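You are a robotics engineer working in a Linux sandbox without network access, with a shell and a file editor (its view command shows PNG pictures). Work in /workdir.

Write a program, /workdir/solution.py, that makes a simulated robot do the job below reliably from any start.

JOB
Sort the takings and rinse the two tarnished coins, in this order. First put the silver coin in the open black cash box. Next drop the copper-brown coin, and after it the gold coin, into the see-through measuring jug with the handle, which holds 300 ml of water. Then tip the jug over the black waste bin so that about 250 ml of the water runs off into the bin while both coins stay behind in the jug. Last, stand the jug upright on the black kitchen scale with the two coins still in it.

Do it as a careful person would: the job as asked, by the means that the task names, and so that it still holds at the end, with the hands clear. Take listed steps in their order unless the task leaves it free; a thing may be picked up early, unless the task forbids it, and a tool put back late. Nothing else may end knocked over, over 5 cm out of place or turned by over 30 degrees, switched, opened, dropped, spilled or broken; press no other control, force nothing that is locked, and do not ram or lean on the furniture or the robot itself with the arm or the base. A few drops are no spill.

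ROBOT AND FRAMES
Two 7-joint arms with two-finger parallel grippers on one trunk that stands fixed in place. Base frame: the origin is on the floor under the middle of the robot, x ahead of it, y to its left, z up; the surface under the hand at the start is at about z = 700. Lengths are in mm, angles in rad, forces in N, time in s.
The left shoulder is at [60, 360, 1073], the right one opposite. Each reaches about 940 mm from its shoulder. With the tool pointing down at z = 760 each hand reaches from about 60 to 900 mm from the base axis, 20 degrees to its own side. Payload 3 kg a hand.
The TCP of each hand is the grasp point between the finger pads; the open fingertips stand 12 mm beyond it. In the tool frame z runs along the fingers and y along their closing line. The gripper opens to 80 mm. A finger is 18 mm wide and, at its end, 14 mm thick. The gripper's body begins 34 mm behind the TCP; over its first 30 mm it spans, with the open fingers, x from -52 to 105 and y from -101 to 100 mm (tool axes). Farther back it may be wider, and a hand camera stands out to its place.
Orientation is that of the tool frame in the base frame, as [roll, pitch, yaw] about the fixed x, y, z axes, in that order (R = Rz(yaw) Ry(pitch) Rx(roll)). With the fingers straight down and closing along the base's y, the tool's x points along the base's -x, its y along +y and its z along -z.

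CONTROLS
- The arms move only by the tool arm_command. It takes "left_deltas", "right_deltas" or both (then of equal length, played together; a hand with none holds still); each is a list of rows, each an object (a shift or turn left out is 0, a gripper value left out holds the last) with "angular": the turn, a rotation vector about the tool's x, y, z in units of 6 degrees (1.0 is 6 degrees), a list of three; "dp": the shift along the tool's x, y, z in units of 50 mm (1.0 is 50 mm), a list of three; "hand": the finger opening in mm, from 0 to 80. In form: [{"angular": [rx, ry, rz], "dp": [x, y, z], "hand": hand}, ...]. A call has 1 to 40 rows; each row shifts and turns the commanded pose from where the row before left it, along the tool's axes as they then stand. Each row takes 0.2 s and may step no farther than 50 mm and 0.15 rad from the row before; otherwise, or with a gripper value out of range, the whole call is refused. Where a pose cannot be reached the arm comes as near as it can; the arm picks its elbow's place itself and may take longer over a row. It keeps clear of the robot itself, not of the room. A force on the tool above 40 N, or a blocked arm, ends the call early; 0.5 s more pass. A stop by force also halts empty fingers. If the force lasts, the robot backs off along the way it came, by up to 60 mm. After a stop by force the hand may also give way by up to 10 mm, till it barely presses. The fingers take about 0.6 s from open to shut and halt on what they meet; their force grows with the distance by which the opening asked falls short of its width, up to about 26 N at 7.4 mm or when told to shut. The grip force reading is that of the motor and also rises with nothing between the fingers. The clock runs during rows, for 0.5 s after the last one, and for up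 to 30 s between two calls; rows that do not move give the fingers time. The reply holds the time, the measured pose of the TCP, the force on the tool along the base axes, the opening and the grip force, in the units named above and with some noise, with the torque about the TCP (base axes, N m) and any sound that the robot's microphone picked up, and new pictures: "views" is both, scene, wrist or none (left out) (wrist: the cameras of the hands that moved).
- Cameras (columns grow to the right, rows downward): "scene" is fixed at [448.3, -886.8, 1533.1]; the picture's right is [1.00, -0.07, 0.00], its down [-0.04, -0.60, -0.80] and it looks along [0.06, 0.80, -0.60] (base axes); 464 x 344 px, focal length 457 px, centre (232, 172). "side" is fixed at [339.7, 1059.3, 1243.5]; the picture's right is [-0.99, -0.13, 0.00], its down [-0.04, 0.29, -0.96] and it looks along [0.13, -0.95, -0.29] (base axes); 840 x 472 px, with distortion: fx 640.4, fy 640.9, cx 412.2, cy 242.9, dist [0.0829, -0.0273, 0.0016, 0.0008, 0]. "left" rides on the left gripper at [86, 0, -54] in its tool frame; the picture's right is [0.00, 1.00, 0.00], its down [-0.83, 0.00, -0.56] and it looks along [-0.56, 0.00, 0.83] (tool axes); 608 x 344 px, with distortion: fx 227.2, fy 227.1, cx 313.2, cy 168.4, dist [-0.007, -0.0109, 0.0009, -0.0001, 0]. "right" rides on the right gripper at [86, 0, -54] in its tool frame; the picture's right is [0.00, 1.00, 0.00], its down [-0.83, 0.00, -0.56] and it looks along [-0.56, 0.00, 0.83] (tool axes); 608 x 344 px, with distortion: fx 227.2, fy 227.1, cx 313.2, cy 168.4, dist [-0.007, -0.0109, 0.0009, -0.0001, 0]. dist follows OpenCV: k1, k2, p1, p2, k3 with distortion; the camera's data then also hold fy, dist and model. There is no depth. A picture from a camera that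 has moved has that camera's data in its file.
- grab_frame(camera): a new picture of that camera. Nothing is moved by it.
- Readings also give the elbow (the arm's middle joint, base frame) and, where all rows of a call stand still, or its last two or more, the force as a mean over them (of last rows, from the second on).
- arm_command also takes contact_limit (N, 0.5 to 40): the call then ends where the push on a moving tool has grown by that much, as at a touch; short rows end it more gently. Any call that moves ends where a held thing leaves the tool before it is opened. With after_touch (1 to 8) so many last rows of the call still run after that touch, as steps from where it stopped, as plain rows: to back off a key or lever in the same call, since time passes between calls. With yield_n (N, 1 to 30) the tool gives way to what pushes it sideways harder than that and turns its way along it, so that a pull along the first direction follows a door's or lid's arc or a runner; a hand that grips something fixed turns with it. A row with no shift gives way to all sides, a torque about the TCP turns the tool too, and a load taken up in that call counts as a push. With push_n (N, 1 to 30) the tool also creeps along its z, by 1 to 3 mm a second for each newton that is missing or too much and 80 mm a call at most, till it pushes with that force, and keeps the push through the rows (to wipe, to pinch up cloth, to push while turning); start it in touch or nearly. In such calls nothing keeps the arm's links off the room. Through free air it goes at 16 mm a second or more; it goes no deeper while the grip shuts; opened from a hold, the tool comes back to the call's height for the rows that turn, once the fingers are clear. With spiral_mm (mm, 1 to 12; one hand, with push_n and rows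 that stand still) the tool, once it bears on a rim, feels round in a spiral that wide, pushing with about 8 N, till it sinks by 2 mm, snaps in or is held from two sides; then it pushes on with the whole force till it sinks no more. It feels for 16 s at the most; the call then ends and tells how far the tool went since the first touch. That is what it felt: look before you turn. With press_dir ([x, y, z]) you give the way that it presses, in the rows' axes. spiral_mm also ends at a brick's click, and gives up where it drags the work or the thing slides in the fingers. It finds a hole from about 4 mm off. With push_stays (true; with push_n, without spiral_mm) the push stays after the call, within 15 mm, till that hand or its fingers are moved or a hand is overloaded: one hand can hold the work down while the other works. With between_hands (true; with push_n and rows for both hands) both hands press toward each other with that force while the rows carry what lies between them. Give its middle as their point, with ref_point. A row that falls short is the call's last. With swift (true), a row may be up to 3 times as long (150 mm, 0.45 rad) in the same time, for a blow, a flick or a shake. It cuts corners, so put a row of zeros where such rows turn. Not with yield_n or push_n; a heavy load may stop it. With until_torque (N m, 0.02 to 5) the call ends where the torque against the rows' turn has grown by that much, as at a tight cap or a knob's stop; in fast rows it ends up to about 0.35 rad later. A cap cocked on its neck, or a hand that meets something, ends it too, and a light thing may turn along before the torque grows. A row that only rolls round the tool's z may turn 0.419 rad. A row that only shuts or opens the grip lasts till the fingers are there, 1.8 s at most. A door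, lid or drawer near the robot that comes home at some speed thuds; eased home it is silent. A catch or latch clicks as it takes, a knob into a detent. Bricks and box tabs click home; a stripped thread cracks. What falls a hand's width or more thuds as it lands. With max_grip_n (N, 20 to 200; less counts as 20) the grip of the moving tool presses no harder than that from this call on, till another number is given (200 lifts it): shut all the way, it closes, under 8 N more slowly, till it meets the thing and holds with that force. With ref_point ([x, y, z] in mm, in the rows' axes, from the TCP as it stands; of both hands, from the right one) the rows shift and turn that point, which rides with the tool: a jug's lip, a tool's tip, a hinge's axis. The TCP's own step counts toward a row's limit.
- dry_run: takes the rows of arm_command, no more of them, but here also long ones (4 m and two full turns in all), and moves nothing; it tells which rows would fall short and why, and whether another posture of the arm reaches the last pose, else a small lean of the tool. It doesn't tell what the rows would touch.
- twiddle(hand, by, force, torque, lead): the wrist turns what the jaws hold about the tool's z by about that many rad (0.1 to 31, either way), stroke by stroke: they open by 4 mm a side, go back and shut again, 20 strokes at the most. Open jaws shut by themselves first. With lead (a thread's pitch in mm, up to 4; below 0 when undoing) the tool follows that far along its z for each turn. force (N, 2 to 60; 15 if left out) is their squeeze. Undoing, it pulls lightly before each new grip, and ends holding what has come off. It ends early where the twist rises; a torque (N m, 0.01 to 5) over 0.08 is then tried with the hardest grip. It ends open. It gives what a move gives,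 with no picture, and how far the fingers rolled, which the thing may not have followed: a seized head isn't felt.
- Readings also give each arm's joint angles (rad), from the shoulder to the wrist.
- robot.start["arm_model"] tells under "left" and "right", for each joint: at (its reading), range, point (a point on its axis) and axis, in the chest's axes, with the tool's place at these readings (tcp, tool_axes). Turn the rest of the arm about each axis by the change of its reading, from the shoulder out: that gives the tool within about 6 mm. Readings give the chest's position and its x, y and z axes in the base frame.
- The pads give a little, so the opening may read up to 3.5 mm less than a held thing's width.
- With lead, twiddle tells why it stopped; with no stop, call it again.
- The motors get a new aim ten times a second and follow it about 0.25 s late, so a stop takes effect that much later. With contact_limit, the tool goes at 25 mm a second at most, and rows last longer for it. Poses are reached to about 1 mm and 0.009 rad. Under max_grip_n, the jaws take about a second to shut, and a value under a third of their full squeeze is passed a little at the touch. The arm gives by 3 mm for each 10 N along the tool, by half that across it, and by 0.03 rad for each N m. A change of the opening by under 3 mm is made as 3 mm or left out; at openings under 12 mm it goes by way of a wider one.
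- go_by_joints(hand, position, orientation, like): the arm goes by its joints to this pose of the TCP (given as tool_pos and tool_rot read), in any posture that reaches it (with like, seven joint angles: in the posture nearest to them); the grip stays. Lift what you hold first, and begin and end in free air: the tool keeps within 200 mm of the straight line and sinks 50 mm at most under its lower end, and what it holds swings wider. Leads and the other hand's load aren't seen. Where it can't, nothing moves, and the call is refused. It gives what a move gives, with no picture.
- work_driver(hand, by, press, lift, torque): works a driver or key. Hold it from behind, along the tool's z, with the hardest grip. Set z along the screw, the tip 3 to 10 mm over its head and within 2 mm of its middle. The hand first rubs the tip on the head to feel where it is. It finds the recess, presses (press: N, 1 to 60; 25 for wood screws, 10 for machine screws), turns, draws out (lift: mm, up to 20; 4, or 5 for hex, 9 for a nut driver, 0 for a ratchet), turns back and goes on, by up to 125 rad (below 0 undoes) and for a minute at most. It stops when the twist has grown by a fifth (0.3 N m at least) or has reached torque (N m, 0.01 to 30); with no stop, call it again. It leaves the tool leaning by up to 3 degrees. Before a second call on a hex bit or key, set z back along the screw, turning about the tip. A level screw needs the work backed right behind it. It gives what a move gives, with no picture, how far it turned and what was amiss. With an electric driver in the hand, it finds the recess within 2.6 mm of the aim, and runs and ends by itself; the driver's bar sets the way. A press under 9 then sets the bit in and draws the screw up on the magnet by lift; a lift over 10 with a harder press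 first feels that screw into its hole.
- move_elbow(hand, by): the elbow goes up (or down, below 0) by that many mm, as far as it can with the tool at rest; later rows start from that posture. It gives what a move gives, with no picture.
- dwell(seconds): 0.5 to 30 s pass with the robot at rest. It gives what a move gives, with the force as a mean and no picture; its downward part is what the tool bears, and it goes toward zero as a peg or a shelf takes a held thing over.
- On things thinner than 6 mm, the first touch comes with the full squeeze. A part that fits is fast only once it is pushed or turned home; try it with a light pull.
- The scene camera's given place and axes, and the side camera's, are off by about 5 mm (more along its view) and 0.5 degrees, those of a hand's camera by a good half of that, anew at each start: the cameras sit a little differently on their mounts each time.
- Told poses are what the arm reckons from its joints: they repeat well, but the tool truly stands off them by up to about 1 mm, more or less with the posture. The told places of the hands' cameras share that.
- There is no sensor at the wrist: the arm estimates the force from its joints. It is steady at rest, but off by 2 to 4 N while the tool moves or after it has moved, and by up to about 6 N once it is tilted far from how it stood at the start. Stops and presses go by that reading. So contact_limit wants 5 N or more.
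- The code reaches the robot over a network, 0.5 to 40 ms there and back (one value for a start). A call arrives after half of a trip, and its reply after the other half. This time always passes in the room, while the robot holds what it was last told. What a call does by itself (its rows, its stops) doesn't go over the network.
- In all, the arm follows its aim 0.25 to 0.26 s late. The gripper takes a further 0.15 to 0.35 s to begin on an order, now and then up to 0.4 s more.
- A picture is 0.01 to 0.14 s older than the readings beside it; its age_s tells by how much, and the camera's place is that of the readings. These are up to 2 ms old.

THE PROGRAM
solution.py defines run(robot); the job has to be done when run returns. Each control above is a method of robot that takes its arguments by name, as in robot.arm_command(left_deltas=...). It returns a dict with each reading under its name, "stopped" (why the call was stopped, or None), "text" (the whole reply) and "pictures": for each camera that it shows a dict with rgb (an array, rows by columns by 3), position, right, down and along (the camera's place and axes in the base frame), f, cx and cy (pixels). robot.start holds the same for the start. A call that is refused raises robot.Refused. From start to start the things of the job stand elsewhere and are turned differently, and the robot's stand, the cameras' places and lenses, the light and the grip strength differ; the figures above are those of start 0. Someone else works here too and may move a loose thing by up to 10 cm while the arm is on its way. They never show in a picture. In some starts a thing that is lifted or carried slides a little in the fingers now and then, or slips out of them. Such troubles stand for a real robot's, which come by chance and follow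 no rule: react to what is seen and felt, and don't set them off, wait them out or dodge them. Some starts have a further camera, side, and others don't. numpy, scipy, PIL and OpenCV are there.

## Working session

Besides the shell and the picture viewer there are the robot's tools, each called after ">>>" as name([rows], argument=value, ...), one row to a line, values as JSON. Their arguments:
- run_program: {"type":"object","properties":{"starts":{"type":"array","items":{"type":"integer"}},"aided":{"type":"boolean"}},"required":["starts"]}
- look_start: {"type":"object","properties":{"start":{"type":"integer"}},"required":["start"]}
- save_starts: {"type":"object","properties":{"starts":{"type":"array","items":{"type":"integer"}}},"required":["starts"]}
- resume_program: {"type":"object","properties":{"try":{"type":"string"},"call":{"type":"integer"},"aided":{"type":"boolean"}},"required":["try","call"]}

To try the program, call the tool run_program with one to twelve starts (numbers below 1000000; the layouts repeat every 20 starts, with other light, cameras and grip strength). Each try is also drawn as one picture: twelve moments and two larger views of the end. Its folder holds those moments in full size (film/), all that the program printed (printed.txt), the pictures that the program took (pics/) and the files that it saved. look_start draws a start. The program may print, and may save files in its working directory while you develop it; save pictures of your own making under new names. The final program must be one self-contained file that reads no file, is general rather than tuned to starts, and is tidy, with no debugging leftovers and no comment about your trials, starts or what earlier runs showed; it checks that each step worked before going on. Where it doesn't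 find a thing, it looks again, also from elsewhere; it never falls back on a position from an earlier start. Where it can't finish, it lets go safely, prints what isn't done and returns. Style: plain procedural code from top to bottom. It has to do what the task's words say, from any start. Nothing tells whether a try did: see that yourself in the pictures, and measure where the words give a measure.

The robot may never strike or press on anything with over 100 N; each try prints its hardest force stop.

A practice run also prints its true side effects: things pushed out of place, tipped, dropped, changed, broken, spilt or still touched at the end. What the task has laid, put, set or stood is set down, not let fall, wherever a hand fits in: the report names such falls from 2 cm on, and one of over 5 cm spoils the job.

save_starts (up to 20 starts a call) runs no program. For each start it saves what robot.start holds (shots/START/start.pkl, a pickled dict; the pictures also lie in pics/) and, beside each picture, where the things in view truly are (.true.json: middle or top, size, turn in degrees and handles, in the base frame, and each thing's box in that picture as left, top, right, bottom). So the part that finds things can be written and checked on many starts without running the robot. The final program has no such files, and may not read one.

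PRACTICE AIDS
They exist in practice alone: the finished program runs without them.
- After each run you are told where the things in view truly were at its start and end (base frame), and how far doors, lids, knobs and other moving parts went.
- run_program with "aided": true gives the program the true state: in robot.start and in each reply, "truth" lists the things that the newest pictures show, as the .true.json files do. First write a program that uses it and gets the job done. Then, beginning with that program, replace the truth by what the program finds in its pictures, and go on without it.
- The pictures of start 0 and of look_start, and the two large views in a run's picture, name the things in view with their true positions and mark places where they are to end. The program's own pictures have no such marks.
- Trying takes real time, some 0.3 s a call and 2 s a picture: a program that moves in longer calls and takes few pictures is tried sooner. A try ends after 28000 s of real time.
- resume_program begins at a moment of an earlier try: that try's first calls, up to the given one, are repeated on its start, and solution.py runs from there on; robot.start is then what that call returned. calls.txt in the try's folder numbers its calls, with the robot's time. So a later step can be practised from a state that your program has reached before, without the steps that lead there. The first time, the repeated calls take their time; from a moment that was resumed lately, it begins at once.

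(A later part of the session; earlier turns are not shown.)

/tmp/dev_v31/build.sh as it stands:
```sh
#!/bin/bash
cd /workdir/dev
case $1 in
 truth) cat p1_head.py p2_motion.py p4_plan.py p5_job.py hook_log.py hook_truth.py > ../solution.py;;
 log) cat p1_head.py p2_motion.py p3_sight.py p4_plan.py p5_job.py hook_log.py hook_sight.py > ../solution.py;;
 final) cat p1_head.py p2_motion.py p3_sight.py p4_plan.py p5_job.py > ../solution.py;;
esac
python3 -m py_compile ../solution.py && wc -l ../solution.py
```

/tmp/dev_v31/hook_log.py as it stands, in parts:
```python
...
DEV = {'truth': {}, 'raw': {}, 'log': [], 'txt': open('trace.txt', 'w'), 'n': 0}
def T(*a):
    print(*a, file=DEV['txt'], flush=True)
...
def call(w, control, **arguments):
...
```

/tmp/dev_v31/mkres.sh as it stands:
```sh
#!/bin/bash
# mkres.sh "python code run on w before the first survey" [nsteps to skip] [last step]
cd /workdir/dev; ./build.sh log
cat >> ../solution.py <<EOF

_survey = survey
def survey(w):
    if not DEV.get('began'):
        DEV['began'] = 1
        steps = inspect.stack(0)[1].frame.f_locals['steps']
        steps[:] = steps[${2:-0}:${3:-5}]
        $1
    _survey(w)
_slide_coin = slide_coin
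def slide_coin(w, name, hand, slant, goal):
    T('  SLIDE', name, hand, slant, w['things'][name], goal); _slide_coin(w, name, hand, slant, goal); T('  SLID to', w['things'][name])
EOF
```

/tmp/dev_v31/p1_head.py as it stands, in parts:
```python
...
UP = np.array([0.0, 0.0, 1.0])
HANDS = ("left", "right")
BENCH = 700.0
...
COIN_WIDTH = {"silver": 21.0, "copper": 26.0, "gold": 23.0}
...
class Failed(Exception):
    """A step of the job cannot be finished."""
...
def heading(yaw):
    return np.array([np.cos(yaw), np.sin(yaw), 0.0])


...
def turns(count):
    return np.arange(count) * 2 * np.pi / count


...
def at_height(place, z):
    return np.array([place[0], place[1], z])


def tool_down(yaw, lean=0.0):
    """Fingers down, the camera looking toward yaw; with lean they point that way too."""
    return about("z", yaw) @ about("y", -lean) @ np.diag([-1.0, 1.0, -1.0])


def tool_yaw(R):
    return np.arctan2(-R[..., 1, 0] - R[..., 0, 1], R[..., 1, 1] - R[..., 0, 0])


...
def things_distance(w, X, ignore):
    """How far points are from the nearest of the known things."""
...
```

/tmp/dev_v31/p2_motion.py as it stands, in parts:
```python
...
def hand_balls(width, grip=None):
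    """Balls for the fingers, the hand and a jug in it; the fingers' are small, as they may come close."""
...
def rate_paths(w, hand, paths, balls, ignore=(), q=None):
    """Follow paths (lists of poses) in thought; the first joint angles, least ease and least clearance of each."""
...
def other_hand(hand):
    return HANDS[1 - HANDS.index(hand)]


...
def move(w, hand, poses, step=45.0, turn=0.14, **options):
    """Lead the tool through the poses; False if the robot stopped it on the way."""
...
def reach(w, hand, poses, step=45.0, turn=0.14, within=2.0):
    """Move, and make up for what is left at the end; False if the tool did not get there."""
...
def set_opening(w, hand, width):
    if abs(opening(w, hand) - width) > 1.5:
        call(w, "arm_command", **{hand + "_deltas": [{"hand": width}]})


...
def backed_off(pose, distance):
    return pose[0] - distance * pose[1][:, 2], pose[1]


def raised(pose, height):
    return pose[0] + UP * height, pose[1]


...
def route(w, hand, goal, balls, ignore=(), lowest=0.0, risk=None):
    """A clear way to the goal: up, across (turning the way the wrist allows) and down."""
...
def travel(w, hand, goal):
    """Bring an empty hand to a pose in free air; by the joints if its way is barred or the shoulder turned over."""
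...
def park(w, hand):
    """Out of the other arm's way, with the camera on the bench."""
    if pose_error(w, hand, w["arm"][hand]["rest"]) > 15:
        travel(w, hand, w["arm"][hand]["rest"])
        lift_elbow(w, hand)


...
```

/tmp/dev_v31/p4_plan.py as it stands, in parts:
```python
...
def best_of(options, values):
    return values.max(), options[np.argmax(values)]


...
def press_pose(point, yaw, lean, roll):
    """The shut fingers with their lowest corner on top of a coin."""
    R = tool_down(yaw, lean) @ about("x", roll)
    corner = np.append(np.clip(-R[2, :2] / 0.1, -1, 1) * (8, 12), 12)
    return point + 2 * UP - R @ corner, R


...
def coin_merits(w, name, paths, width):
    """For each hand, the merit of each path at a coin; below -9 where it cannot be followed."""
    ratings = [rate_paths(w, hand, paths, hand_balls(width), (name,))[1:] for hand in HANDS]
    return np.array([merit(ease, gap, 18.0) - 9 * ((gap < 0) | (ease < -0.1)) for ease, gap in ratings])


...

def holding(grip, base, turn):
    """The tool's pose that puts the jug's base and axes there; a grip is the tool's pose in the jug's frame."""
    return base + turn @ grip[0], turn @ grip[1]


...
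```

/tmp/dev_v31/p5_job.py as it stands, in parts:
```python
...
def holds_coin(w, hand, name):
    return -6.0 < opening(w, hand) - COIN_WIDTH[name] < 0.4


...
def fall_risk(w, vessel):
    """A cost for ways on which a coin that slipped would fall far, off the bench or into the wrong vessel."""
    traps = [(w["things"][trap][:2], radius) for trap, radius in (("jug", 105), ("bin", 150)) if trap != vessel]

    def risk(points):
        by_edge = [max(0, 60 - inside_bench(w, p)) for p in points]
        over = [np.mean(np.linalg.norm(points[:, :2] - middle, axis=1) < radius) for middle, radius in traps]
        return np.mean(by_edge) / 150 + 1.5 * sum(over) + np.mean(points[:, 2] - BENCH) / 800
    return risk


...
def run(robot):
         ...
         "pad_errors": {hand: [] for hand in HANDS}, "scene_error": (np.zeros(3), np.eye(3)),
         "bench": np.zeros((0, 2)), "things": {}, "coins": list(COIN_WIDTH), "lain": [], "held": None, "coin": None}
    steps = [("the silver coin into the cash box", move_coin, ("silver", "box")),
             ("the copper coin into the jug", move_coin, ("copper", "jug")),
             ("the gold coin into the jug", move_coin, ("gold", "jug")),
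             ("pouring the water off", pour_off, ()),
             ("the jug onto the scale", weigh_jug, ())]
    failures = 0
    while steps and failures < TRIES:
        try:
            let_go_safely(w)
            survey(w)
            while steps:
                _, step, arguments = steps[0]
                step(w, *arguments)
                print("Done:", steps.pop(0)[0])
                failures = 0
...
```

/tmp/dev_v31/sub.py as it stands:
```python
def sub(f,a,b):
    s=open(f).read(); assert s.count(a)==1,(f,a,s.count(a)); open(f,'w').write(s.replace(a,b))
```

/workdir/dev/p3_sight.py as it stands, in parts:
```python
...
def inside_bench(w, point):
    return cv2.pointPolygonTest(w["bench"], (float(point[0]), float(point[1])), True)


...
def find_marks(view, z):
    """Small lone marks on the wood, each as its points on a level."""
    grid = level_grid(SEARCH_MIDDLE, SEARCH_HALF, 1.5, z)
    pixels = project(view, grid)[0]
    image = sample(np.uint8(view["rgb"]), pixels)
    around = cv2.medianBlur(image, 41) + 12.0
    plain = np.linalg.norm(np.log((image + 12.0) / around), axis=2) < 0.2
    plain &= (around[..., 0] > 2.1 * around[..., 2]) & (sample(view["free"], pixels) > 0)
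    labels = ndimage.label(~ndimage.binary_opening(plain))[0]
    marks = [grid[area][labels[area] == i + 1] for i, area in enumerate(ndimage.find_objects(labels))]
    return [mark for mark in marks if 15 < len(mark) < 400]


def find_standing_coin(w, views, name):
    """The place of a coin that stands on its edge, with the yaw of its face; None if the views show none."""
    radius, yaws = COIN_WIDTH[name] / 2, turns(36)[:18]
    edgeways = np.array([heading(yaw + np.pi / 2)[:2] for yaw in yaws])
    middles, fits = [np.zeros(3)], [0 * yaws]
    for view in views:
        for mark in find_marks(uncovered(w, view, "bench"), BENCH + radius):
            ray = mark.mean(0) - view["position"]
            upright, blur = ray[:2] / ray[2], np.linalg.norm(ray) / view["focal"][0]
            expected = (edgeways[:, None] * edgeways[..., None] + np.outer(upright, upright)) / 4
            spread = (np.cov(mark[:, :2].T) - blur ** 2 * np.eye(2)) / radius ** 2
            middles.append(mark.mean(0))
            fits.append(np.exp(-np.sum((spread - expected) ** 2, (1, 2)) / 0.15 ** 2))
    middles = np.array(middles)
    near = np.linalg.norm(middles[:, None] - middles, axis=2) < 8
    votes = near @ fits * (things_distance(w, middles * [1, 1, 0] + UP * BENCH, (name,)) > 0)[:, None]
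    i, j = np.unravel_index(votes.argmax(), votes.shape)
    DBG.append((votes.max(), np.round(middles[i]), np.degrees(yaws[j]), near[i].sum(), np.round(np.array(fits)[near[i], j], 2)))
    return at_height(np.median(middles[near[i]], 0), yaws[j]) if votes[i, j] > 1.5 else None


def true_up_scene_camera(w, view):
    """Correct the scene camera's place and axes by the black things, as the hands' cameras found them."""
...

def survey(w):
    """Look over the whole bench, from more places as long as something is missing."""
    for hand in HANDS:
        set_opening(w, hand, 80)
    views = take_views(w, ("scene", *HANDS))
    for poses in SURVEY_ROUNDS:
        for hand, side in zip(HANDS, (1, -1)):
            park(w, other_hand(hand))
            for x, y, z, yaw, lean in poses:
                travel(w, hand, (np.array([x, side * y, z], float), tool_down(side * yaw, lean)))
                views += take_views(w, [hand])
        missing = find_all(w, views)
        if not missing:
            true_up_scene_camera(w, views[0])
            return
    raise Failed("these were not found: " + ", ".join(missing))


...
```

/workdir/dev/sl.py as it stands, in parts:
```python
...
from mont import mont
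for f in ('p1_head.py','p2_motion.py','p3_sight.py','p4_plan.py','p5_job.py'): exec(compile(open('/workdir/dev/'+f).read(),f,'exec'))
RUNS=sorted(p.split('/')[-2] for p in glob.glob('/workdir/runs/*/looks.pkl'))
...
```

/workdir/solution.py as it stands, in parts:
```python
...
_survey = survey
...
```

View /workdir/v/a.png

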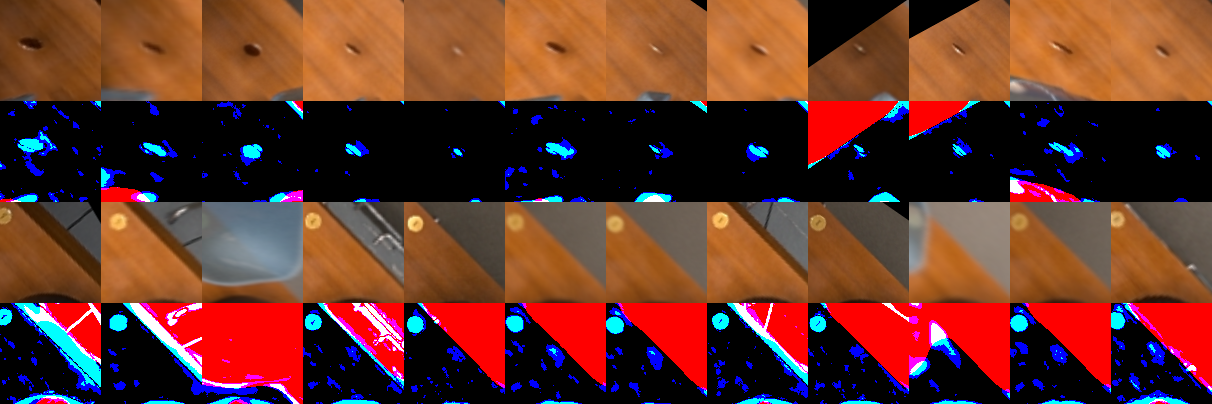

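```bash
cd /workdir/dev; sed -i 's|around), axis=2) < 0.2$|around), axis=2) < 0.38|' p3_sight.py; time OMP_NUM_THREADS=1 python3 k3.py; sed -n '/^def move_coin/,/^def tick_off/p' p5_job.py | head -3; grep -n "^def " p5_job.py | tr '\n' ' '
```

```text
035_start131 13 ([403.0, -65.0, 713.0], 51.0) 6.79 [399. -60. 713.] 149.99999999999997 12 [0.14 0.78 0.81 0.09 0.45 0.15 0.86 0.42 0.65 0.94 0.7  0.81] [401.34 -63.21   2.62] 1.4
035_start131 9 ([403.0, -65.0, 713.0], 51.0) 3.7 [399. -60. 713.] 149.99999999999997 8 [0.14 0.78 0.81 0.09 0.45 0.15 0.86 0.42] [401.21 -62.9    2.62] 1.1
035_start131 5 ([403.0, -65.0, 713.0], 51.0) 1.82 [399. -60. 713.] 149.99999999999997 4 [0.14 0.78 0.81 0.09] [401.89 -62.71   2.62] 0.7
017_start63 5 [] 1.79 [1010.    2.  712.] 0.0 5 [0.72 0.03 0.18 0.16 0.7 ] [1009.9     1.73    0.  ] 0.7
020_start84 5 [] 1.77 [670. 272. 712.] 10.0 3 [0.83 0.94 0.  ] [668.69 271.34   0.17] 0.7
011_start44 5 [] 1.76 [641. 335. 712.] 70.0 3 [0.8  0.45 0.5 ] [640.04 337.54   1.22] 0.8
020_start77 5 [] 1.73 [1088.    2.  712.] 100.0 3 [0.8  0.89 0.04] [1088.35    3.79    1.75] 0.7
016_start44 5 [] 1.67 [642. 335. 712.] 80.0 3 [0.75 0.31 0.61] [639.96 337.35   1.4 ] 0.7
019_start73 5 [] 1.65 [961. 224. 712.] 170.0 2 [0.95 0.7 ] [960.02 224.49   2.97] 0.9
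019_start74 5 [] 1.62 [967. 109. 712.] 29.999999999999996 3 [0.62 0.72 0.28] [966.82 106.71   0.52] 0.7
019_start75 5 [] 1.55 [1077. -130.  712.] 50.0 3 [0.58 0.   0.97] [1076.69 -130.56    0.87] 0.8
021_start2 5 [] 1.5 [1082.   -0.  712.] 100.0 2 [0.77 0.73] None 0.9
021_start22 5 [] 1.41 [1078.    6.  712.] 100.0 3 [0.9  0.25 0.26] None 0.7
019_start77 5 [] 1.32 [1093.    4.  712.] 100.0 4 [0.   0.77 0.55 0.  ] None 0.8
def move_coin(w, name, vessel):
    """Take a coin to its vessel; one that slips is taken again from where it lands."""
    w["lain"].append(w["things"][name])
3:def holds_coin(w, hand, name): 7:def touch_coin(w, hand, name, width, aim, slant): 28:def slide_coin(w, name, hand, slant, goal): 38:def pick_up_coin(w, name, hand, slant): 55:def fall_risk(w, vessel): 66:def before_box(w, path): 73:def deliver_coin(w, hand, name, vessel): 102:def move_coin(w, name, vessel): 131:def tick_off(w, name): 138:def jug_frame(w): 145:def jug_has_slid(w): 149:def take_jug(w, hand, grip): 173:def carry_jug(w, base, yaw): 186:def stand_jug(w, base, yaw): 206:def restand_jug(w, wanted): 215:def get_jug(w, to_pour): 231:def shift_jug(w, name): 238:def jug_tilt(w): 242:def tip_jug(w, way, tilt, turn): 249:def bring_over_bin(w): 268:def pour_off(w): 284:def weigh_jug(w): 302:def let_go_safely(w): 316:def run(robot): 
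real	0m35.254s
user	1m3.699s
sys	0m5.461s
```

```bash
cd /workdir/dev; python3 - <<'E'
from sub import sub
f='p3_sight.py'
sub(f,'''    near = np.linalg.norm(middles[:, None] - middles, axis=2) < 8
    votes = near @ fits * (things_distance(w, middles * [1, 1, 0] + UP * BENCH, (name,)) > 0)[:, None]
    i, j = np.unravel_index(votes.argmax(), votes.shape)
    DBG.append((votes.max(), np.round(middles[i]), np.degrees(yaws[j]), near[i].sum(), np.round(np.array(fits)[near[i], j], 2)))
    return at_height(np.median(middles[near[i]], 0), yaws[j]) if votes[i, j] > 1.5 else None
''','''    near = np.linalg.norm(middles[:, None] - middles, axis=2) < 8
    free = (things_distance(w, middles - radius * UP, (name,)) > 0) & [inside_bench(w, p) > 0 for p in middles]
    likely = free / (1 + (np.linalg.norm((middles - w["things"][name])[:, :2], axis=1) / 350) ** 2)
    votes = near @ fits * likely[:, None]
    i, j = np.unravel_index(votes.argmax(), votes.shape)
    return at_height(np.median(middles[near[i]], 0), yaws[j]) if votes[i, j] > 1.5 else None
''')
sub(f,'''    """Look over the whole bench, from more places as long as something is missing."""''',
'''    """Look over the whole bench, from more places as long as something is missing; the missing names and the views."""''')
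sub(f,'''            true_up_scene_camera(w, views[0])
            return
    raise Failed("these were not found: " + ", ".join(missing))
''','''            true_up_scene_camera(w, views[0])
            break
    return missing, views
''')
f='p4_plan.py'
sub(f,'''def holding(grip, base, turn):''','''def plan_topple(w, name):
    """How to brush a coin that stands on its edge over, toward free bench: (merit, hand, path)."""
    place = w["things"][name]
    point, face = at_height(place, BENCH + COIN_WIDTH[name] / 2), heading(place[2])
    options = list(product((face, -face), place[2] + turns(12), (0, 0.25, -0.25, 0.5, -0.5)))
    paths = [[backed_off(press_pose(point + ahead * way, yaw, lean, 0), back)
              for ahead, back in ((-28, 130), (-28, 40), (-28, 0), (6, 0), (-10, 40), (-28, 130))]
             for way, yaw, lean in options]
    rooms = [min(things_distance(w, point + 15 * way, (name,)), inside_bench(w, point + 15 * way), 60)
             for way, _, _ in options]
    values = coin_merits(w, name, paths, 0) + np.array(rooms) / 60 - [0.4 * abs(lean) for _, _, lean in options]
    side = np.argmax(values.max(1))
    value, path = best_of(paths, values[side])
    return value, HANDS[side], path


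def holding(grip, base, turn):''')
f='p5_job.py'
sub(f,'''def pick_up_coin(w, name, hand, slant):''','''def topple_coin(w, name):
    """Lay a coin that stands on its edge flat with the shut fingers."""
    value, hand, path = plan_topple(w, name)
    park(w, other_hand(hand))
    set_opening(w, hand, 0)
    if value > -8 and travel(w, hand, path[0]) and reach(w, hand, path[1:2], step=25):
        move(w, hand, path[2:4], step=5, contact_limit=8)
        move(w, hand, path[4:], step=15)


def pick_up_coin(w, name, hand, slant):''')
sub(f,'''    traps = [(w["things"][trap][:2], radius) for trap, radius in (("jug", 105), ("bin", 150)) if trap != vessel]
''','''    traps = [(w["things"][trap][:2], radius)
             for trap, radius in (("jug", 105), ("bin", 150), ("box", 130)) if trap != vessel]
''')
sub(f,'''def let_go_safely(w):''','''def take_stock(w):
    """Find all that the job still needs; a lost coin that stands on its edge is laid flat for the next search."""
    missing, views = survey(w)
    for name in missing:
        place = find_standing_coin(w, views, name) if name in w["coins"] and name in w["things"] else None
        if place is not None:
            w["things"][name] = place
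            topple_coin(w, name)
            raise Failed(f"the {name} coin stood on its edge")
    if missing:
        raise Failed("these were not found: " + ", ".join(missing))


def let_go_safely(w):''')
sub(f,'''            survey(w)
            while steps:''','''            take_stock(w)
            while steps:''')
sub('mkres.sh',"inspect.stack(0)[1].frame.f_locals['steps']","inspect.stack(0)[2].frame.f_locals['steps']")
sub('mkres.sh',"    _survey(w)\n","    return _survey(w)\n")
E
cat >> hook_sight.py <<'E'
_find_standing_coin, _plan_topple = find_standing_coin, plan_topple
def find_standing_coin(w, views, name):
    r = _find_standing_coin(w, views, name); T('  STANDING', name, r, DEV['raw'].get(name)); return r
def plan_topple(w, name):
    r = _plan_topple(w, name); T('  TOPPLE', round(r[0], 2), r[1], np.round(r[2][2][0]), np.round(r[2][3][0])); return r
E
./mkres.sh "w['coins'].remove('silver'); w['things']['copper']=np.array([400.,-20,0])" 1 2
```

```text
1643 ../solution.py
```

>>> resume_program(try="032_start131", call=65, aided=true)

```text
start 131: the program ran to its end; ended at 315 s after 108 calls; force stops 0; side effects: none; picture: runs/036_start131/film.png
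truly, at the start (base frame, mm): coin middle [453.0, 79.0, 701.0], turned 109.0 degrees; cash box middle [547.0, -349.0, 726.0], turned 131.0 degrees; coin middle [369.0, 1.0, 701.0], turned 126.0 degrees; measuring jug middle [534.0, 11.0, 772.0], turned -135.0 degrees; coin middle [605.0, 244.0, 701.0], turned -135.0 degrees; waste bin middle [820.0, 311.0, 835.0], turned -135.0 degrees; kitchen scale pan top [819.0, -69.0, 718.0], turned -135.0 degrees
truly, at the end (base frame, mm): coin middle [562.0, -327.0, 705.0], turned 16.0 degrees; cash box middle [547.0, -349.0, 727.0], turned 131.0 degrees; coin middle [529.0, 22.0, 705.0], turned -113.0 degrees; measuring jug middle [534.0, 11.0, 772.0], turned -135.0 degrees; coin middle [605.0, 244.0, 701.0], turned -135.0 degrees; waste bin middle [820.0, 311.0, 835.0], turned -135.0 degrees; kitchen scale pan top [819.0, -69.0, 718.0], turned -135.0 degrees
truly, parts that move: cash box key turns from 0 (shut) to 90 (open) degrees: 0 at the start, 0 to 0 on the way, 0 at the end; cash box lid turns from 0 (shut) to 105 (open) degrees: 105 at the start, 105 to 105 on the way, 105 at the end; kitchen scale tare button slides from 0 (shut) to 2 (open) mm: -0 at the start, -0 to -0 on the way, -0 at the end; glass cleaner trigger turns from 0 (shut) to 20 (open) degrees: -0 at the start, -0 to -0 on the way, -0 at the end; cupboard door turns from 0 (shut) to 110 (open) degrees: 0 at the start, 0 to 0 on the way, 0 at the end; mailer lid turns from 0 (shut) to 125 (open) degrees: -0 at the start, -0 to -0 on the way, -0 at the end
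Held up: the copper coin stood on its edge.
Done: the copper coin into the jug
```

>>> resume_program(try="032_start128", call=67, aided=true)

```text
start 128: the program ran to its end; ended at 198 s after 61 calls; force stops 0; side effects: none; picture: runs/037_start128/film.png
truly, at the start (base frame, mm): coin middle [394.0, -138.0, 701.0], turned 13.0 degrees; cash box middle [661.0, -253.0, 726.0], turned 180.0 degrees; coin middle [405.0, -250.0, 701.0], turned -90.0 degrees; measuring jug middle [530.0, -49.0, 772.0], turned 65.0 degrees; coin middle [405.0, 150.0, 701.0], turned -90.0 degrees; waste bin middle [510.0, 350.0, 835.0], turned -90.0 degrees; kitchen scale pan top [778.0, 80.0, 718.0], turned -90.0 degrees
truly, at the end (base frame, mm): coin middle [593.0, -216.0, 705.0], turned -108.0 degrees; cash box middle [661.0, -254.0, 727.0], turned 180.0 degrees; measuring jug middle [531.0, -46.0, 772.0], turned 64.0 degrees; coin middle [405.0, 150.0, 701.0], turned -90.0 degrees; waste bin middle [510.0, 350.0, 835.0], turned -90.0 degrees; kitchen scale pan top [778.0, 80.0, 718.0], turned -90.0 degrees
truly, parts that move: cash box key turns from 0 (shut) to 90 (open) degrees: 0 at the start, 0 to 0 on the way, 0 at the end; kitchen scale tare button slides from 0 (shut) to 2 (open) mm: -0 at the start, -0 to -0 on the way, -0 at the end; cash box lid turns from 0 (shut) to 105 (open) degrees: 105 at the start, 105 to 105 on the way, 105 at the end; cupboard door turns from 0 (shut) to 110 (open) degrees: 0 at the start, 0 to 0 on the way, 0 at the end; mailer lid turns from 0 (shut) to 125 (open) degrees: -0 at the start, -0 to -0 on the way, -0 at the end
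Done: the copper coin into the jug
```

```bash
cd /workdir; for r in 036_start131 037_start128; do echo == $r; grep -h -E "TRUTH|arrived|PINCH|SLID|left the|STANDING|TOPPLE|topple|check|stopped" runs/$r/trace.txt | cut -c1-230; done
```

```text
== 036_start131
  STANDING copper [401.31233766 -63.26630927   2.61799388] {'name': 'coin', 'centre': [403.0, -65.0, 713.0], 'size': [26.0, 26.0, 2.0], 'yaw': 51.0, 'tilt': 90, 'foot_top_z': [698.0, 728.0], 'when': 177.3}
  TOPPLE 0.83 right [381. -52. 729.] [411. -69. 729.]
37 195.7 set_opening<topple_coin<take_stock<run right 1 [620.6, -380.7, 1149.6] [-3.141, -0.099, -2.14] F [0.2, -0.6, 2.3] w 0.0 q [0.04, 0.03, -0.04, 1.82, -0.09, 1.35, -0.99]  
38 199.9 move<reach<travel<topple_coin right 13 [354.5, -35.3, 855.0] [3.138, -0.25, -0.527] F [-1.1, -1.4, 3.2] w 0.0 q [0.47, 0.13, 0.37, 2.59, -0.67, 0.48, -1.18]  
39 202.2 move<reach<topple_coin<take_stock right 5 [371.9, -46.0, 767.0] [3.14, -0.251, -0.52] F [-2.1, 0.2, 1.9] w 0.0 q [0.54, 0.41, 0.2, 2.48, -1.08, 0.36, -0.88]  
   TRUTH copper moved [403. -65.] -> [415. -74.] [415.0, -74.0, 701.0] 130.0 0
40 205.9 move<topple_coin<take_stock<run right 16 [410.6, -68.7, 728.8] [3.14, -0.25, -0.52] F [-1.4, -1.0, 1.8] w 0.0 q [0.52, 0.55, 0.1, 2.38, -1.21, 0.3, -0.84]  
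41 208.6 move<topple_coin<take_stock<run right 11 [353.1, -35.9, 854.5] [-3.138, -0.246, -0.525] F [-1.2, -0.3, 0.4] w 0.0 q [0.44, 0.12, 0.39, 2.6, -0.68, 0.47, -1.17]  
  PINCH copper [414. -74.   0.] -0.31 left [3.01 0.  ]
  check jug 3.7 jug e2.8 y-0
  check copper 3.2 copper e2.4 y0
  check copper 1.5 copper e2.0 y0
70 257.2 move<touch_down<touch_coin<pick_up_coin left 14 [414.6, -72.3, 712.6] [-3.14, 0.002, -0.131] F [1.6, 1.0, 1.7] w 42.0 q [0.46, 0.78, 0.36, 2.06, -0.65, 0.42, -1.94] stopped in row 9 (left hand): the force on the tool chan
   TRUTH copper moved [415. -74.] -> [415. -71.] [415.0, -71.0, 701.0] 130.0 0
   TRUTH copper moved [416. -71.] -> [425.  16.] [425.0, 16.0, 701.0] -135.0 0
74 265.0 move<reach<deliver_coin<move_coin left 33 [427.2, 19.1, 880.7] [-3.14, 0.004, 1.449] F [-0.9, -0.5, 0.5] w 0.0 q [0.3, 0.2, 0.43, 2.4, -0.15, 0.56, -0.84] stopped in row 17 (left hand): the held thing left the tool; the c
75 266.1 set_opening<coin_arrived<coin_arrived<move_coin left 1 [427.2, 19.2, 880.7] [-3.14, 0.004, 1.449] F [-0.8, -0.2, 0.4] w 42.0 q [0.3, 0.2, 0.43, 2.4, -0.15, 0.56, -0.84]  
  arrived copper released False -> False calls 3 [425.0, 16.0, 701.0] copper e0.9 y0
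  PINCH copper [425.  15.   0.] -0.4 right [5.89 0.17]
  check jug 1.7 jug e1.3 y0
  check copper 2.0 copper e1.3 y0
  check copper 1.0 copper e0.8 y0
94 295.7 move<touch_down<touch_coin<pick_up_coin right 14 [430.5, 14.7, 713.8] [-3.14, 0.171, 2.747] F [-2.6, -0.6, 1.9] w 41.6 q [0.88, 0.67, -0.11, 2.22, -0.46, 0.21, 1.65] stopped in row 9 (right hand): the force on the tool ch
   TRUTH copper moved [423.  17.] -> [419.  19.] [419.0, 19.0, 745.0] -135.0 0
   TRUTH copper moved [419.  19.] -> [528.  21.] [528.0, 21.0, 931.0] -112.0 10
  check jug 1.4 jug e1.7 y-0
  arrived copper released True -> True calls 1 [529.0, 22.0, 705.0] 
== 037_start128
  PINCH copper [ 523. -168.    0.] -10.53 right [1.31 0.  ]
  SLIDE copper left (np.float64(8.362899773197915), 0, 0.28) [ 523.03339466 -167.9235748     0.        ] [ 443.03339466 -207.9235748   700.        ]
  check jug 18.9 jug e5.3 y-22 BAD
  SLID to [ 523.03339466 -167.9235748     0.        ]
  PINCH copper [ 523. -168.    0.] -10.37 right [2.23 0.  ]
  SLIDE copper left (np.float64(8.362899773197915), 0, 0.28) [ 523.03339466 -167.9235748     0.        ] [ 443.03339466 -187.9235748   700.        ]
  check jug 1.7 jug e4.6 y-21 BAD
  check copper 3.3 copper e1.4 y0
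  check copper 1.5 copper e0.5 y0
31 149.2 move<touch_down<touch_coin<slide_coin left 15 [531.7, -164.1, 718.0] [-2.861, 0.002, -1.066] F [3.0, 0.9, 0.2] w 0.0 q [0.91, 1.0, -0.04, 1.48, -0.41, 0.65, -3.0] stopped in row 9 (left hand): the force on the tool change
   TRUTH copper moved [ 525. -168.] -> [ 448. -188.] [448.0, -188.0, 701.0] 106.0 0
  SLID to [ 442.66896768 -188.53262761    0.        ]
  PINCH copper [ 443. -189.    0.] 0.0 left [0.39 0.  ]
  check jug 5.1 jug e0.4 y-16 BAD
  check copper 4.6 copper e0.6 y0
  check copper 0.5 copper e0.2 y0
46 175.7 move<touch_down<touch_coin<pick_up_coin left 15 [447.7, -188.3, 712.6] [-3.141, -0.002, -2.746] F [2.0, 0.6, -1.2] w 42.0 q [1.41, 1.04, -0.52, 1.58, 0.71, 0.71, 0.95] stopped in row 11 (left hand): the force on the tool 
   TRUTH copper moved [ 447. -188.] -> [517. -67.] [517.0, -67.0, 932.0] 129.0 0
  check jug 11.7 jug e0.8 y-0
   TRUTH copper moved [517. -67.] -> [521. -67.] [521.0, -67.0, 850.0] 128.0 0
  arrived copper released True -> True calls 1 [521.0, -67.0, 705.0] 
```

```bash
cd /workdir/dev; cat > hook_stress.py <<'E'


# ======================= DEV STRESS: forced drops
_slide_coin = slide_coin
def slide_coin(w, name, hand, slant, goal):
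    T('  SLIDE', name, hand, np.round(slant, 2), np.round(w['things'][name]), np.round(goal)); _slide_coin(w, name, hand, slant, goal)
_shift_jug = shift_jug
def shift_jug(w, name):
    T('  SHIFT jug'); _shift_jug(w, name)
_deliver_coin = deliver_coin
DEV['drops'] = {c: ['flat', 'edge', 'flat'] for c in COIN_WIDTH}
def deliver_coin(w, hand, name, vessel):
    if not DEV['drops'][name] or not holds_coin(w, hand, name):
        return _deliver_coin(w, hand, name, vessel)
    if 'rng' not in DEV: DEV['rng'] = np.random.default_rng(int(w['robot'].start['pictures']['scene']['rgb'].sum()))
    rng = DEV['rng']; kind = DEV['drops'][name].pop(0)
    home = DEV.setdefault('home' + name, at_height(w['things'][name], BENCH)); goal = at_height(w['things'][vessel], BENCH)
    lean0 = np.arcsin(w['coin'][2][1][2, 0]) * -1
    for _ in range(12):
        for _ in range(3000):
            p = home + rng.random() * (goal - home) + [*rng.normal(0, 55, 2), 0]
            d = min(things_distance(w, p + UP, (name,)), inside_bench(w, p))
            if kind == 'edge' and 45 < d or kind == 'flat' and 15 < d < 15 + rng.exponential(20): break
        lean = lean0 - np.pi / 2 if kind == 'edge' else lean0
        opts = [(p + UP * h, tool_down(y, lean)) for y in turns(24) for h in ((50, 65, 80) if kind == 'edge' else (25, 50, 80, 110, 140))]
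        _, ease, gap = rate_paths(w, hand, [[raised(o, 60), o] for o in opts], hand_balls(40), (name,))
        val = np.array([-(o[0][2] - BENCH) / 200 for o in opts]) + np.minimum(ease, 0.3) - 9 * ((gap < 12) | (ease < 0.1))
        if val.max() < -8: continue
        pose = opts[val.argmax()]
        path = route(w, hand, pose, hand_balls(30), (name,), BENCH + 100)
        if path is None: continue
        if reach(w, hand, path, step=30, within=1.5):
            call(w, 'dwell', seconds=0.6); set_opening(w, hand, COIN_WIDTH[name] + 11); call(w, 'dwell', seconds=1.5)
            T('  DROP', name, kind, np.round(p), 'gap', round(float(d)), 'from', round(pose[0][2] - BENCH))
            move(w, hand, [raised(pose, 100)], step=25)
            if kind == 'edge': move(w, hand, [(raised(pose, 220)[0], tool_down(tool_yaw(pose[1])))], step=25)
        return False
    return _deliver_coin(w, hand, name, vessel)
_run = run
def run(robot):
    _run(robot)
E
sed -i 's|^ final)| stress) cat p1_head.py p2_motion.py p3_sight.py p4_plan.py p5_job.py hook_log.py hook_sight.py hook_stress.py \| sed "s/range(4 \\* TRIES)/range(8 * TRIES)/; s/failures < TRIES/failures < 2 * TRIES/" > ../solution.py;;\n final)|' build.sh; ./build.sh stress; grep -n "8 \* TRIES\|2 \* TRIES" ../solution.py
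cat > ss.py <<'E'
import sys,glob,re
for d in sorted(sum([glob.glob(f'/workdir/runs/{a}_*') for a in sys.argv[1:]],[])):
    print('==',d.split('/')[-1]); s=''
    for l in open(d+'/trace.txt'):
        l=l.strip()
        if l.startswith('DROP'): print(s) if s else 0; s=re.sub(r'\s+',' ',l)
        elif l.startswith('arrived'): p=l.split(); s+=f" | arr {p[3][0]}{p[5][0]} c{p[7]} "+' '.join(p[8:]).replace('.0','')
        elif l.startswith('PINCH'): s+=' P'+l.split(']')[1].split()[0]
        elif l.startswith(('SLIDE','SHIFT','TOPPLE')): s+=' '+l.split()[0]
        elif l.startswith('STANDING'): s+=' '+l[:60]+(' '+' '.join(re.findall(r"'centre': \[.*?\]|'yaw': [-\d.]+|'tilt': \d+",l)))
        elif l.startswith('SURVEY'): s+=' S'+l.split(']')[0][15:]+']'
        elif 'left the tool' in l: s+=' SLIP'
        elif 'BAD' in l and 'jug' not in l: s+=' <'+l+'>'
    print(s)
E
```

```text
1684 ../solution.py
1312:    for _ in range(8 * TRIES):
1423:    for _ in range(2 * TRIES):
1545:    while steps and failures < 2 * TRIES:
```

>>> run_program(starts=[200,201,202,203], aided=true)

```text
start 200: the program ran to its end; ended at 1585 s after 853 calls; force stops 5, the hardest at 54 N; side effects: ink pad was pushed out of place; card was pushed out of place; picture: runs/038_start200/film.png
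truly, at the start (base frame, mm): coin middle [390.0, -129.0, 701.0], turned -98.0 degrees; cash box middle [773.0, -312.0, 726.0], turned -177.0 degrees; coin middle [405.0, -250.0, 701.0], turned -90.0 degrees; measuring jug middle [520.0, -50.0, 772.0], turned 130.0 degrees; coin middle [405.0, 150.0, 701.0], turned -90.0 degrees; waste bin middle [510.0, 350.0, 835.0], turned -90.0 degrees; kitchen scale pan top [778.0, 80.0, 718.0], turned -90.0 degrees
truly, at the end (base frame, mm): coin middle [778.0, -305.0, 705.0], turned 153.0 degrees; cash box middle [773.0, -312.0, 727.0], turned -177.0 degrees; coin middle [743.0, -129.0, 703.0], turned 43.0 degrees; measuring jug middle [519.0, -49.0, 772.0], turned 130.0 degrees; coin middle [405.0, 150.0, 701.0], turned -90.0 degrees; waste bin middle [510.0, 350.0, 835.0], turned -90.0 degrees; kitchen scale pan top [778.0, 80.0, 718.0], turned -90.0 degrees
truly, parts that move: cash box lid turns from 0 (shut) to 105 (open) degrees: 105 at the start, 105 to 105 on the way, 105 at the end; kitchen scale tare button slides from 0 (shut) to 2 (open) mm: -0 at the start, -0 to -0 on the way, -0 at the end; cash box key turns from 0 (shut) to 90 (open) degrees: 0 at the start, 0 to 0 on the way, 0 at the end; cupboard door turns from 0 (shut) to 110 (open) degrees: 0 at the start, 0 to 0 on the way, 0 at the end; glass cleaner trigger turns from 0 (shut) to 20 (open) degrees: -0 at the start, -0 to -0 on the way, -0 at the end; mailer lid turns from 0 (shut) to 125 (open) degrees: -0 at the start, -0 to -0 on the way, -0 at the end; equals key slides from 0 (shut) to 2 (open) mm: -0 at the start, -0 to -0 on the way, -0 at the end; plus key slides from 0 (shut) to 2 (open) mm: -0 at the start, -0 to -0 on the way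, -0 at the end
Done: the silver coin into the cash box
Held up: the copper coin could not be picked up.
Held up: the copper is not where it was.
Held up: these were not found: copper.
Held up: these were not found: copper.
Held up: these were not found: copper.
Held up: these were not found: copper.
Held up: these were not found: copper.
Held up: these were not found: copper.
Not done: the copper coin into the jug; the gold coin into the jug; pouring the water off; the jug onto the scale

start 201: the program ran to its end; ended at 1350 s after 730 calls; force stops 0; side effects: none; picture: runs/038_start201/film.png
truly, at the start (base frame, mm): coin middle [401.0, 26.0, 701.0], turned -22.0 degrees; cash box middle [540.0, -311.0, 726.0], turned -35.0 degrees; coin middle [322.0, -39.0, 701.0], turned -135.0 degrees; measuring jug middle [522.0, -9.0, 772.0], turned 48.0 degrees; coin middle [605.0, 244.0, 701.0], turned -135.0 degrees; waste bin middle [820.0, 311.0, 835.0], turned -135.0 degrees; kitchen scale pan top [819.0, -69.0, 718.0], turned -135.0 degrees; cash box lid middle [616.0, -205.0, 834.0], turned to 105.0 degrees (shut 0.0, open 105.0)
truly, at the end (base frame, mm): coin middle [465.0, -300.0, 705.0], turned -8.0 degrees; cash box middle [540.0, -311.0, 727.0], turned -35.0 degrees; coin middle [850.0, -93.0, 723.0], turned 131.0 degrees; measuring jug middle [810.0, -67.0, 790.0], turned 152.0 degrees; waste bin middle [820.0, 311.0, 835.0], turned -135.0 degrees; kitchen scale pan top [819.0, -69.0, 718.0], turned -135.0 degrees
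truly, parts that move: cash box lid turns from 0 (shut) to 105 (open) degrees: 105 at the start, 105 to 105 on the way, 105 at the end; glass cleaner trigger turns from 0 (shut) to 20 (open) degrees: -0 at the start, -0 to -0 on the way, -0 at the end; kitchen scale tare button slides from 0 (shut) to 2 (open) mm: -0 at the start, -0 to -0 on the way, -0 at the end; cash box key turns from 0 (shut) to 90 (open) degrees: 0 at the start, 0 to 0 on the way, 0 at the end; cupboard door turns from 0 (shut) to 110 (open) degrees: 0 at the start, 0 to 0 on the way, 0 at the end; mailer lid turns from 0 (shut) to 125 (open) degrees: -0 at the start, -0 to -0 on the way, -0 at the end; equals key slides from 0 (shut) to 2 (open) mm: -0 at the start, -0 to -0 on the way, -0 at the end; plus key slides from 0 (shut) to 2 (open) mm: -0 at the start, -0 to -0 on the way, -0 at the end
Held up: the silver coin slipped out of the fingers and is not to be seen.
Held up: the silver coin stood on its edge.
Done: the silver coin into the cash box
Held up: the copper coin slipped out of the fingers and is not to be seen.
Held up: the copper coin stood on its edge.
Done: the copper coin into the jug
Held up: the gold coin slipped out of the fingers and is not to be seen.
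Held up: the gold coin stood on its edge.
Done: the gold coin into the jug
Done: pouring the water off
Done: the jug onto the scale

start 202: the program ran to its end; ended at 1112 s after 587 calls; force stops 0; side effects: cash box was pushed out of place; picture: runs/038_start202/film.png
truly, at the start (base frame, mm): coin middle [449.0, 88.0, 701.0], turned -135.0 degrees; cash box middle [595.0, -269.0, 726.0], turned 144.0 degrees; coin middle [420.0, 54.0, 701.0], turned 37.0 degrees; measuring jug middle [561.0, 37.0, 772.0], turned -35.0 degrees; coin middle [656.0, 313.0, 701.0], turned -118.0 degrees; waste bin middle [891.0, 382.0, 835.0], turned -135.0 degrees; kitchen scale pan top [890.0, 1.0, 718.0], turned -135.0 degrees
truly, at the end (base frame, mm): coin middle [665.0, -328.0, 705.0], turned 52.0 degrees; cash box middle [630.0, -315.0, 727.0], turned 137.0 degrees; coin middle [908.0, 3.0, 723.0], turned -66.0 degrees; measuring jug middle [861.0, 16.0, 790.0], turned 160.0 degrees; coin middle [909.0, 3.0, 725.0], turned -20.0 degrees; waste bin middle [891.0, 382.0, 835.0], turned -135.0 degrees; kitchen scale pan top [890.0, 1.0, 718.0], turned -135.0 degrees
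truly, parts that move: cash box lid turns from 0 (shut) to 105 (open) degrees: 105 at the start, 105 to 105 on the way, 105 at the end; cash box key turns from 0 (shut) to 90 (open) degrees: 0 at the start, 0 to 0 on the way, 0 at the end; kitchen scale tare button slides from 0 (shut) to 2 (open) mm: -0 at the start, -0 to -0 on the way, -0 at the end; cupboard door turns from 0 (shut) to 110 (open) degrees: 0 at the start, 0 to 0 on the way, 0 at the end; glass cleaner trigger turns from 0 (shut) to 20 (open) degrees: -0 at the start, -0 to -0 on the way, -0 at the end; mailer lid turns from 0 (shut) to 125 (open) degrees: -0 at the start, -0 to -0 on the way, -0 at the end; equals key slides from 0 (shut) to 2 (open) mm: -0 at the start, -0 to -0 on the way, -0 at the end; plus key slides from 0 (shut) to 2 (open) mm: -0 at the start, -0 to -0 on the way, -0 at the end
Held up: the silver coin slipped out of the fingers and is not to be seen.
Held up: the silver coin stood on its edge.
Done: the silver coin into the cash box
Held up: the copper coin slipped out of the fingers and is not to be seen.
Held up: the copper coin stood on its edge.
Done: the copper coin into the jug
Held up: the gold coin slipped out of the fingers and is not to be seen.
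Held up: the gold coin stood on its edge.
Done: the gold coin into the jug
Done: pouring the water off
Done: the jug onto the scale

start 203: the program ran to its end; ended at 898 s after 391 calls; force stops 0; side effects: none; picture: runs/038_start203/film.png
truly, at the start (base frame, mm): coin middle [461.0, 153.0, 701.0], turned -164.0 degrees; cash box middle [570.0, -250.0, 726.0], turned -46.0 degrees; coin middle [392.0, 81.0, 701.0], turned 65.0 degrees; measuring jug middle [594.0, 114.0, 772.0], turned 46.0 degrees; coin middle [640.0, 350.0, 701.0], turned -135.0 degrees; waste bin middle [856.0, 417.0, 835.0], turned -135.0 degrees; kitchen scale pan top [854.0, 37.0, 718.0], turned -135.0 degrees
truly, at the end (base frame, mm): coin middle [456.0, -220.0, 715.0], turned -168.0 degrees; cash box middle [570.0, -250.0, 727.0], turned -46.0 degrees; coin middle [392.0, 81.0, 701.0], turned 65.0 degrees; measuring jug middle [594.0, 114.0, 772.0], turned 46.0 degrees; coin middle [640.0, 350.0, 701.0], turned -135.0 degrees; waste bin middle [856.0, 417.0, 835.0], turned -135.0 degrees; kitchen scale pan top [854.0, 37.0, 718.0], turned -135.0 degrees
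truly, parts that move: cash box lid turns from 0 (shut) to 105 (open) degrees: 105 at the start, 105 to 105 on the way, 105 at the end; glass cleaner trigger turns from 0 (shut) to 20 (open) degrees: -0 at the start, -0 to -0 on the way, -0 at the end; kitchen scale tare button slides from 0 (shut) to 2 (open) mm: -0 at the start, -0 to -0 on the way, -0 at the end; cupboard door turns from 0 (shut) to 110 (open) degrees: 0 at the start, 0 to 0 on the way, 0 at the end; cash box key turns from 0 (shut) to 90 (open) degrees: 0 at the start, 0 to 0 on the way, 0 at the end
Held up: the silver coin slipped out of the fingers and is not to be seen.
Held up: the silver coin stood on its edge.
Held up: the silver coin slipped out of the fingers and is not to be seen.
Held up: these were not found: silver.
Held up: these were not found: silver.
Held up: these were not found: silver.
Held up: these were not found: silver.
Held up: these were not found: silver.
Not done: the silver coin into the cash box; the copper coin into the jug; the gold coin into the jug; pouring the water off; the jug onto the scale
```

```bash
cd /workdir/dev; python3 ss.py 038 | cut -c1-900; du -sh ../runs; df -h /workdir | tail -1
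```

```text
== 038_start200
 S[] P-0.27
DROP silver flat [ 466. -231. 700.] gap 53 from 25 | arr FF c3 [472, -231, 701] silver e0.8 y0 P-0.16 | arr TT c1 [778, -305, 705] P0.0 P-0.2
DROP copper flat [ 608. -106. 700.] gap 44 from 140 | arr FF c7 [606, -106, 701] copper e2.5 y0 P-10.67 SLIDE P0.0 P-0.34 P-0.56 P-0.76 P-1.04 P-1.25 SLIDE P-0.03 P-0.37 P-0.63 P-0.89 P-1.13 P-1.4 SLIDE P0.0 P-0.34 P-0.58 P-0.83 P-1.07 P-1.32 SLIDE P0.0 P-0.3 P-0.59 P-0.89 P-1.03 P-1.3 SLIDE P-0.03 P-0.33 P-0.58 P-0.85 P-1.02 S[] P-0.04 P-0.33
DROP copper edge [ 504. -183. 700.] gap 72 from 65 | arr FF c12 [719, -132, 701] copper e3.4 y0 P0.0 P-0.26
DROP copper flat [ 574. -124. 700.] gap 23 from 140 | arr FF c7 [719, -133, 701] copper e1.9 y0 P-0.0 P-0.25 P-0.47 S['copper'] S['copper'] S['copper'] STANDING copper None {'name': 'coin', 'centre': [743.0, -129 'centre': [743.0, -129.0, 703.0] 'yaw': 43.0 'tilt': 180 S['copper'] S['copper'] S['copper'] STANDING copper None {'name': 'coin', 'centre': [743.0, -129 'centre': [743.0, -129.0, 703.0] 'yaw': 43.0 'tilt': 180 S['copper'] S['copper'] S['copper'] STANDING copper None {'name': 'coin', 'centre': [743.0, -129 'centre': [743.0, -129.0, 703.0] 'yaw': 43.0 'tilt': 180 S['copper'] S['copper'] S['copper'] STANDING copper None {'name': 'coin', 'centre': [743.0, -129 'centre': [743.0, -129.0, 703.0] 'yaw': 43.0 'tilt': 180 S['copper'] S['copper'] S['copper'] STANDING copper None {'name': 'coin', 'centre': [743.0, -129 'centre': [743.0, -129.0, 703.0] 'yaw': 43.0 'tilt': 180 S['copper'] S[
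== 038_start201
 S[] P-0.33
DROP silver flat [401. -9. 700.] gap 51 from 110 | arr FF c3 [399, -9, 701] silver e2.1 y0 P-0.74 <check silver inf silver e65.6 y0 BAD> P-0.9 P-0.89
DROP silver edge [394. -10. 700.] gap 47 from 50 S['silver'] S['silver'] S['silver'] STANDING silver [402.33870968  -0.42715232   0.87266463] {'n 'centre': [401.0, 1.0, 711.0] 'yaw': 150.0 'tilt': 90 TOPPLE S[] P-0.87
DROP silver flat [ 454. -194. 700.] gap 16 from 80 | arr FF c7 [452, -194, 701] silver e0.4 y0 P-10.48 SLIDE P-0.1 P-0.31 P-0.84 P-1.15 SLIDE P0.0 P-0.3 P-0.6 P-1.17 SLIDE P0.0 | arr TT c1 [465, -300, 705] P-0.03
DROP copper flat [346. -26. 700.] gap 26 from 25 | arr FF c3 [345, -26, 701] copper e0.7 y0 P-0.02
DROP copper edge [406. -80. 700.] gap 74 from 80 S['copper'] S['copper'] S['copper'] STANDING copper [415.42105263 -72.79360465   0.6981317 ] {'n 'centre': [415.0, -72.0, 713.0] 'yaw': -45.0 'tilt': 90 TOPPLE S[] P-1.36 SLIDE P0.0
DROP copper flat [385. 5. 700.] gap 33 from 25 | arr FF c3 [385, 4, 701] copper e0.9 y0 P0.0 | arr TT c1 [505, -15, 705] P0.0
DROP gold flat [599. 43. 700.] gap 15 from 140 | arr FF c7 [599, 43, 701] gold e1.9 y0 P-11.13 SHIFT P0.0
DROP gold edge [598. -35. 700.] gap 77 from 65 S['gold'] S['gold'] S['gold'] STANDING gold [593.45945946 -46.90776699   0.87266463] {'nam 'centre': [593.0, -45.0, 712.0] 'yaw': 150.0 'tilt': 90 TOPPLE S[] P-0.19
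DROP gold flat [546. 156. 700.] gap 44 from 25 | arr FF c3 [539, 154, 701] gold e1.4 y0 P0.0 | arr TT c10 [473, 2, 716]
== 038_start202
 S[] P-0.76
DROP silver flat [434. -18. 700.] gap 59 from 25 | arr FF c3 [431, -17, 701] silver e0.8 y0 P0.0
DROP silver edge [456. -53. 700.] gap 84 from 65 S['silver'] S['silver'] S['silver'] STANDING silver [466.27516203 -60.0411618    2.61799388] {'n 'centre': [465.0, -59.0, 711.0] 'yaw': 60.0 'tilt': 90 TOPPLE S[] P0.0
DROP silver flat [ 539. -181. 700.] gap 20 from 50 | arr FF c3 [540, -181, 705] silver e1.4 y0 P-10.24 SLIDE P-0.56 | arr TT c1 [633, -288, 705] P-0.16
DROP copper flat [550. -56. 700.] gap 51 from 140 | arr FF c3 [545, -56, 701] copper e1.5 y0 P-1.08 P-1.35 SLIDE P0.0
DROP copper edge [389. -8. 700.] gap 48 from 65 S['copper'] S['copper'] S['copper'] STANDING copper [394.97321429 -19.37837838   1.91986218] {'n 'centre': [393.0, -19.0, 713.0] 'yaw': 15.0 'tilt': 90 TOPPLE S[] P0.0
DROP copper flat [450. 72. 700.] gap 36 from 140 | arr FF c3 [448, 73, 701] copper e1 y0 P-0.84 | arr TT c1 [532, 50, 705] P0.0
DROP gold flat [581. 224. 700.] gap 24 from 25 | arr FF c3 [581, 223, 701] gold e0.8 y0 P0.0
DROP gold edge [589. 152. 700.] gap 64 from 65 S['gold'] S['gold'] S['gold'] STANDING gold [584.42249607 141.40228498   1.04719755] {'nam 'centre': [584.0, 143.0, 712.0] 'yaw': -30.0 'tilt': 90 TOPPLE S[] P-10.72 SLIDE P-0.14 SLIP | arr FF c3 [587, 186, 701] gold e1.2 y0 P0.0 | arr TT c1 [553, 53, 706]
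== 038_start203
 S[] P-0.05 SLIP | arr FF c3 [456, -118, 701] silver e1.1 y0 P-0.02 P-0.3 P-0.55
DROP silver edge [467. -1. 700.] gap 94 from 65 S['silver'] S['silver'] S['silver'] STANDING silver [475.51254089 -10.97587912   2.44346095] {'n 'centre': [475.0, -9.0, 711.0] 'yaw': 45.0 'tilt': 90 TOPPLE S[] P0.0 SLIP | arr FF c3 [490, -70, 701] silver e0.6 y0 P-0.27 SLIP | arr FF c3 [480, -72, 701] silver e1.8 y0 P-0.16 SLIP S['silver'] S['silver'] S['silver'] STANDING silver None {'name': 'coin', 'centre': [456.0, -220 'centre': [456.0, -220.0, 715.0] 'yaw': -168.0 'tilt': 90 S['silver'] S['silver'] S['silver'] STANDING silver None {'name': 'coin', 'centre': [456.0, -220 'centre': [456.0, -220.0, 715.0] 'yaw': -168.0 'tilt': 90 S['silver'] S['silver'] S['silver'] STANDING silver None {'name': 'coin', 'centre': [456.0, -220 'centre': [456.0, -220.0, 715.0] 'yaw': -168.0 'tilt': 90 S['silver'] S['silver'] S['silver'] STANDING silver None {'name': 'coin', 'centre': [456.0, -220 'centre'
3.5G	../runs
/dev/vda        252G  5.3G   76G   7% /
```

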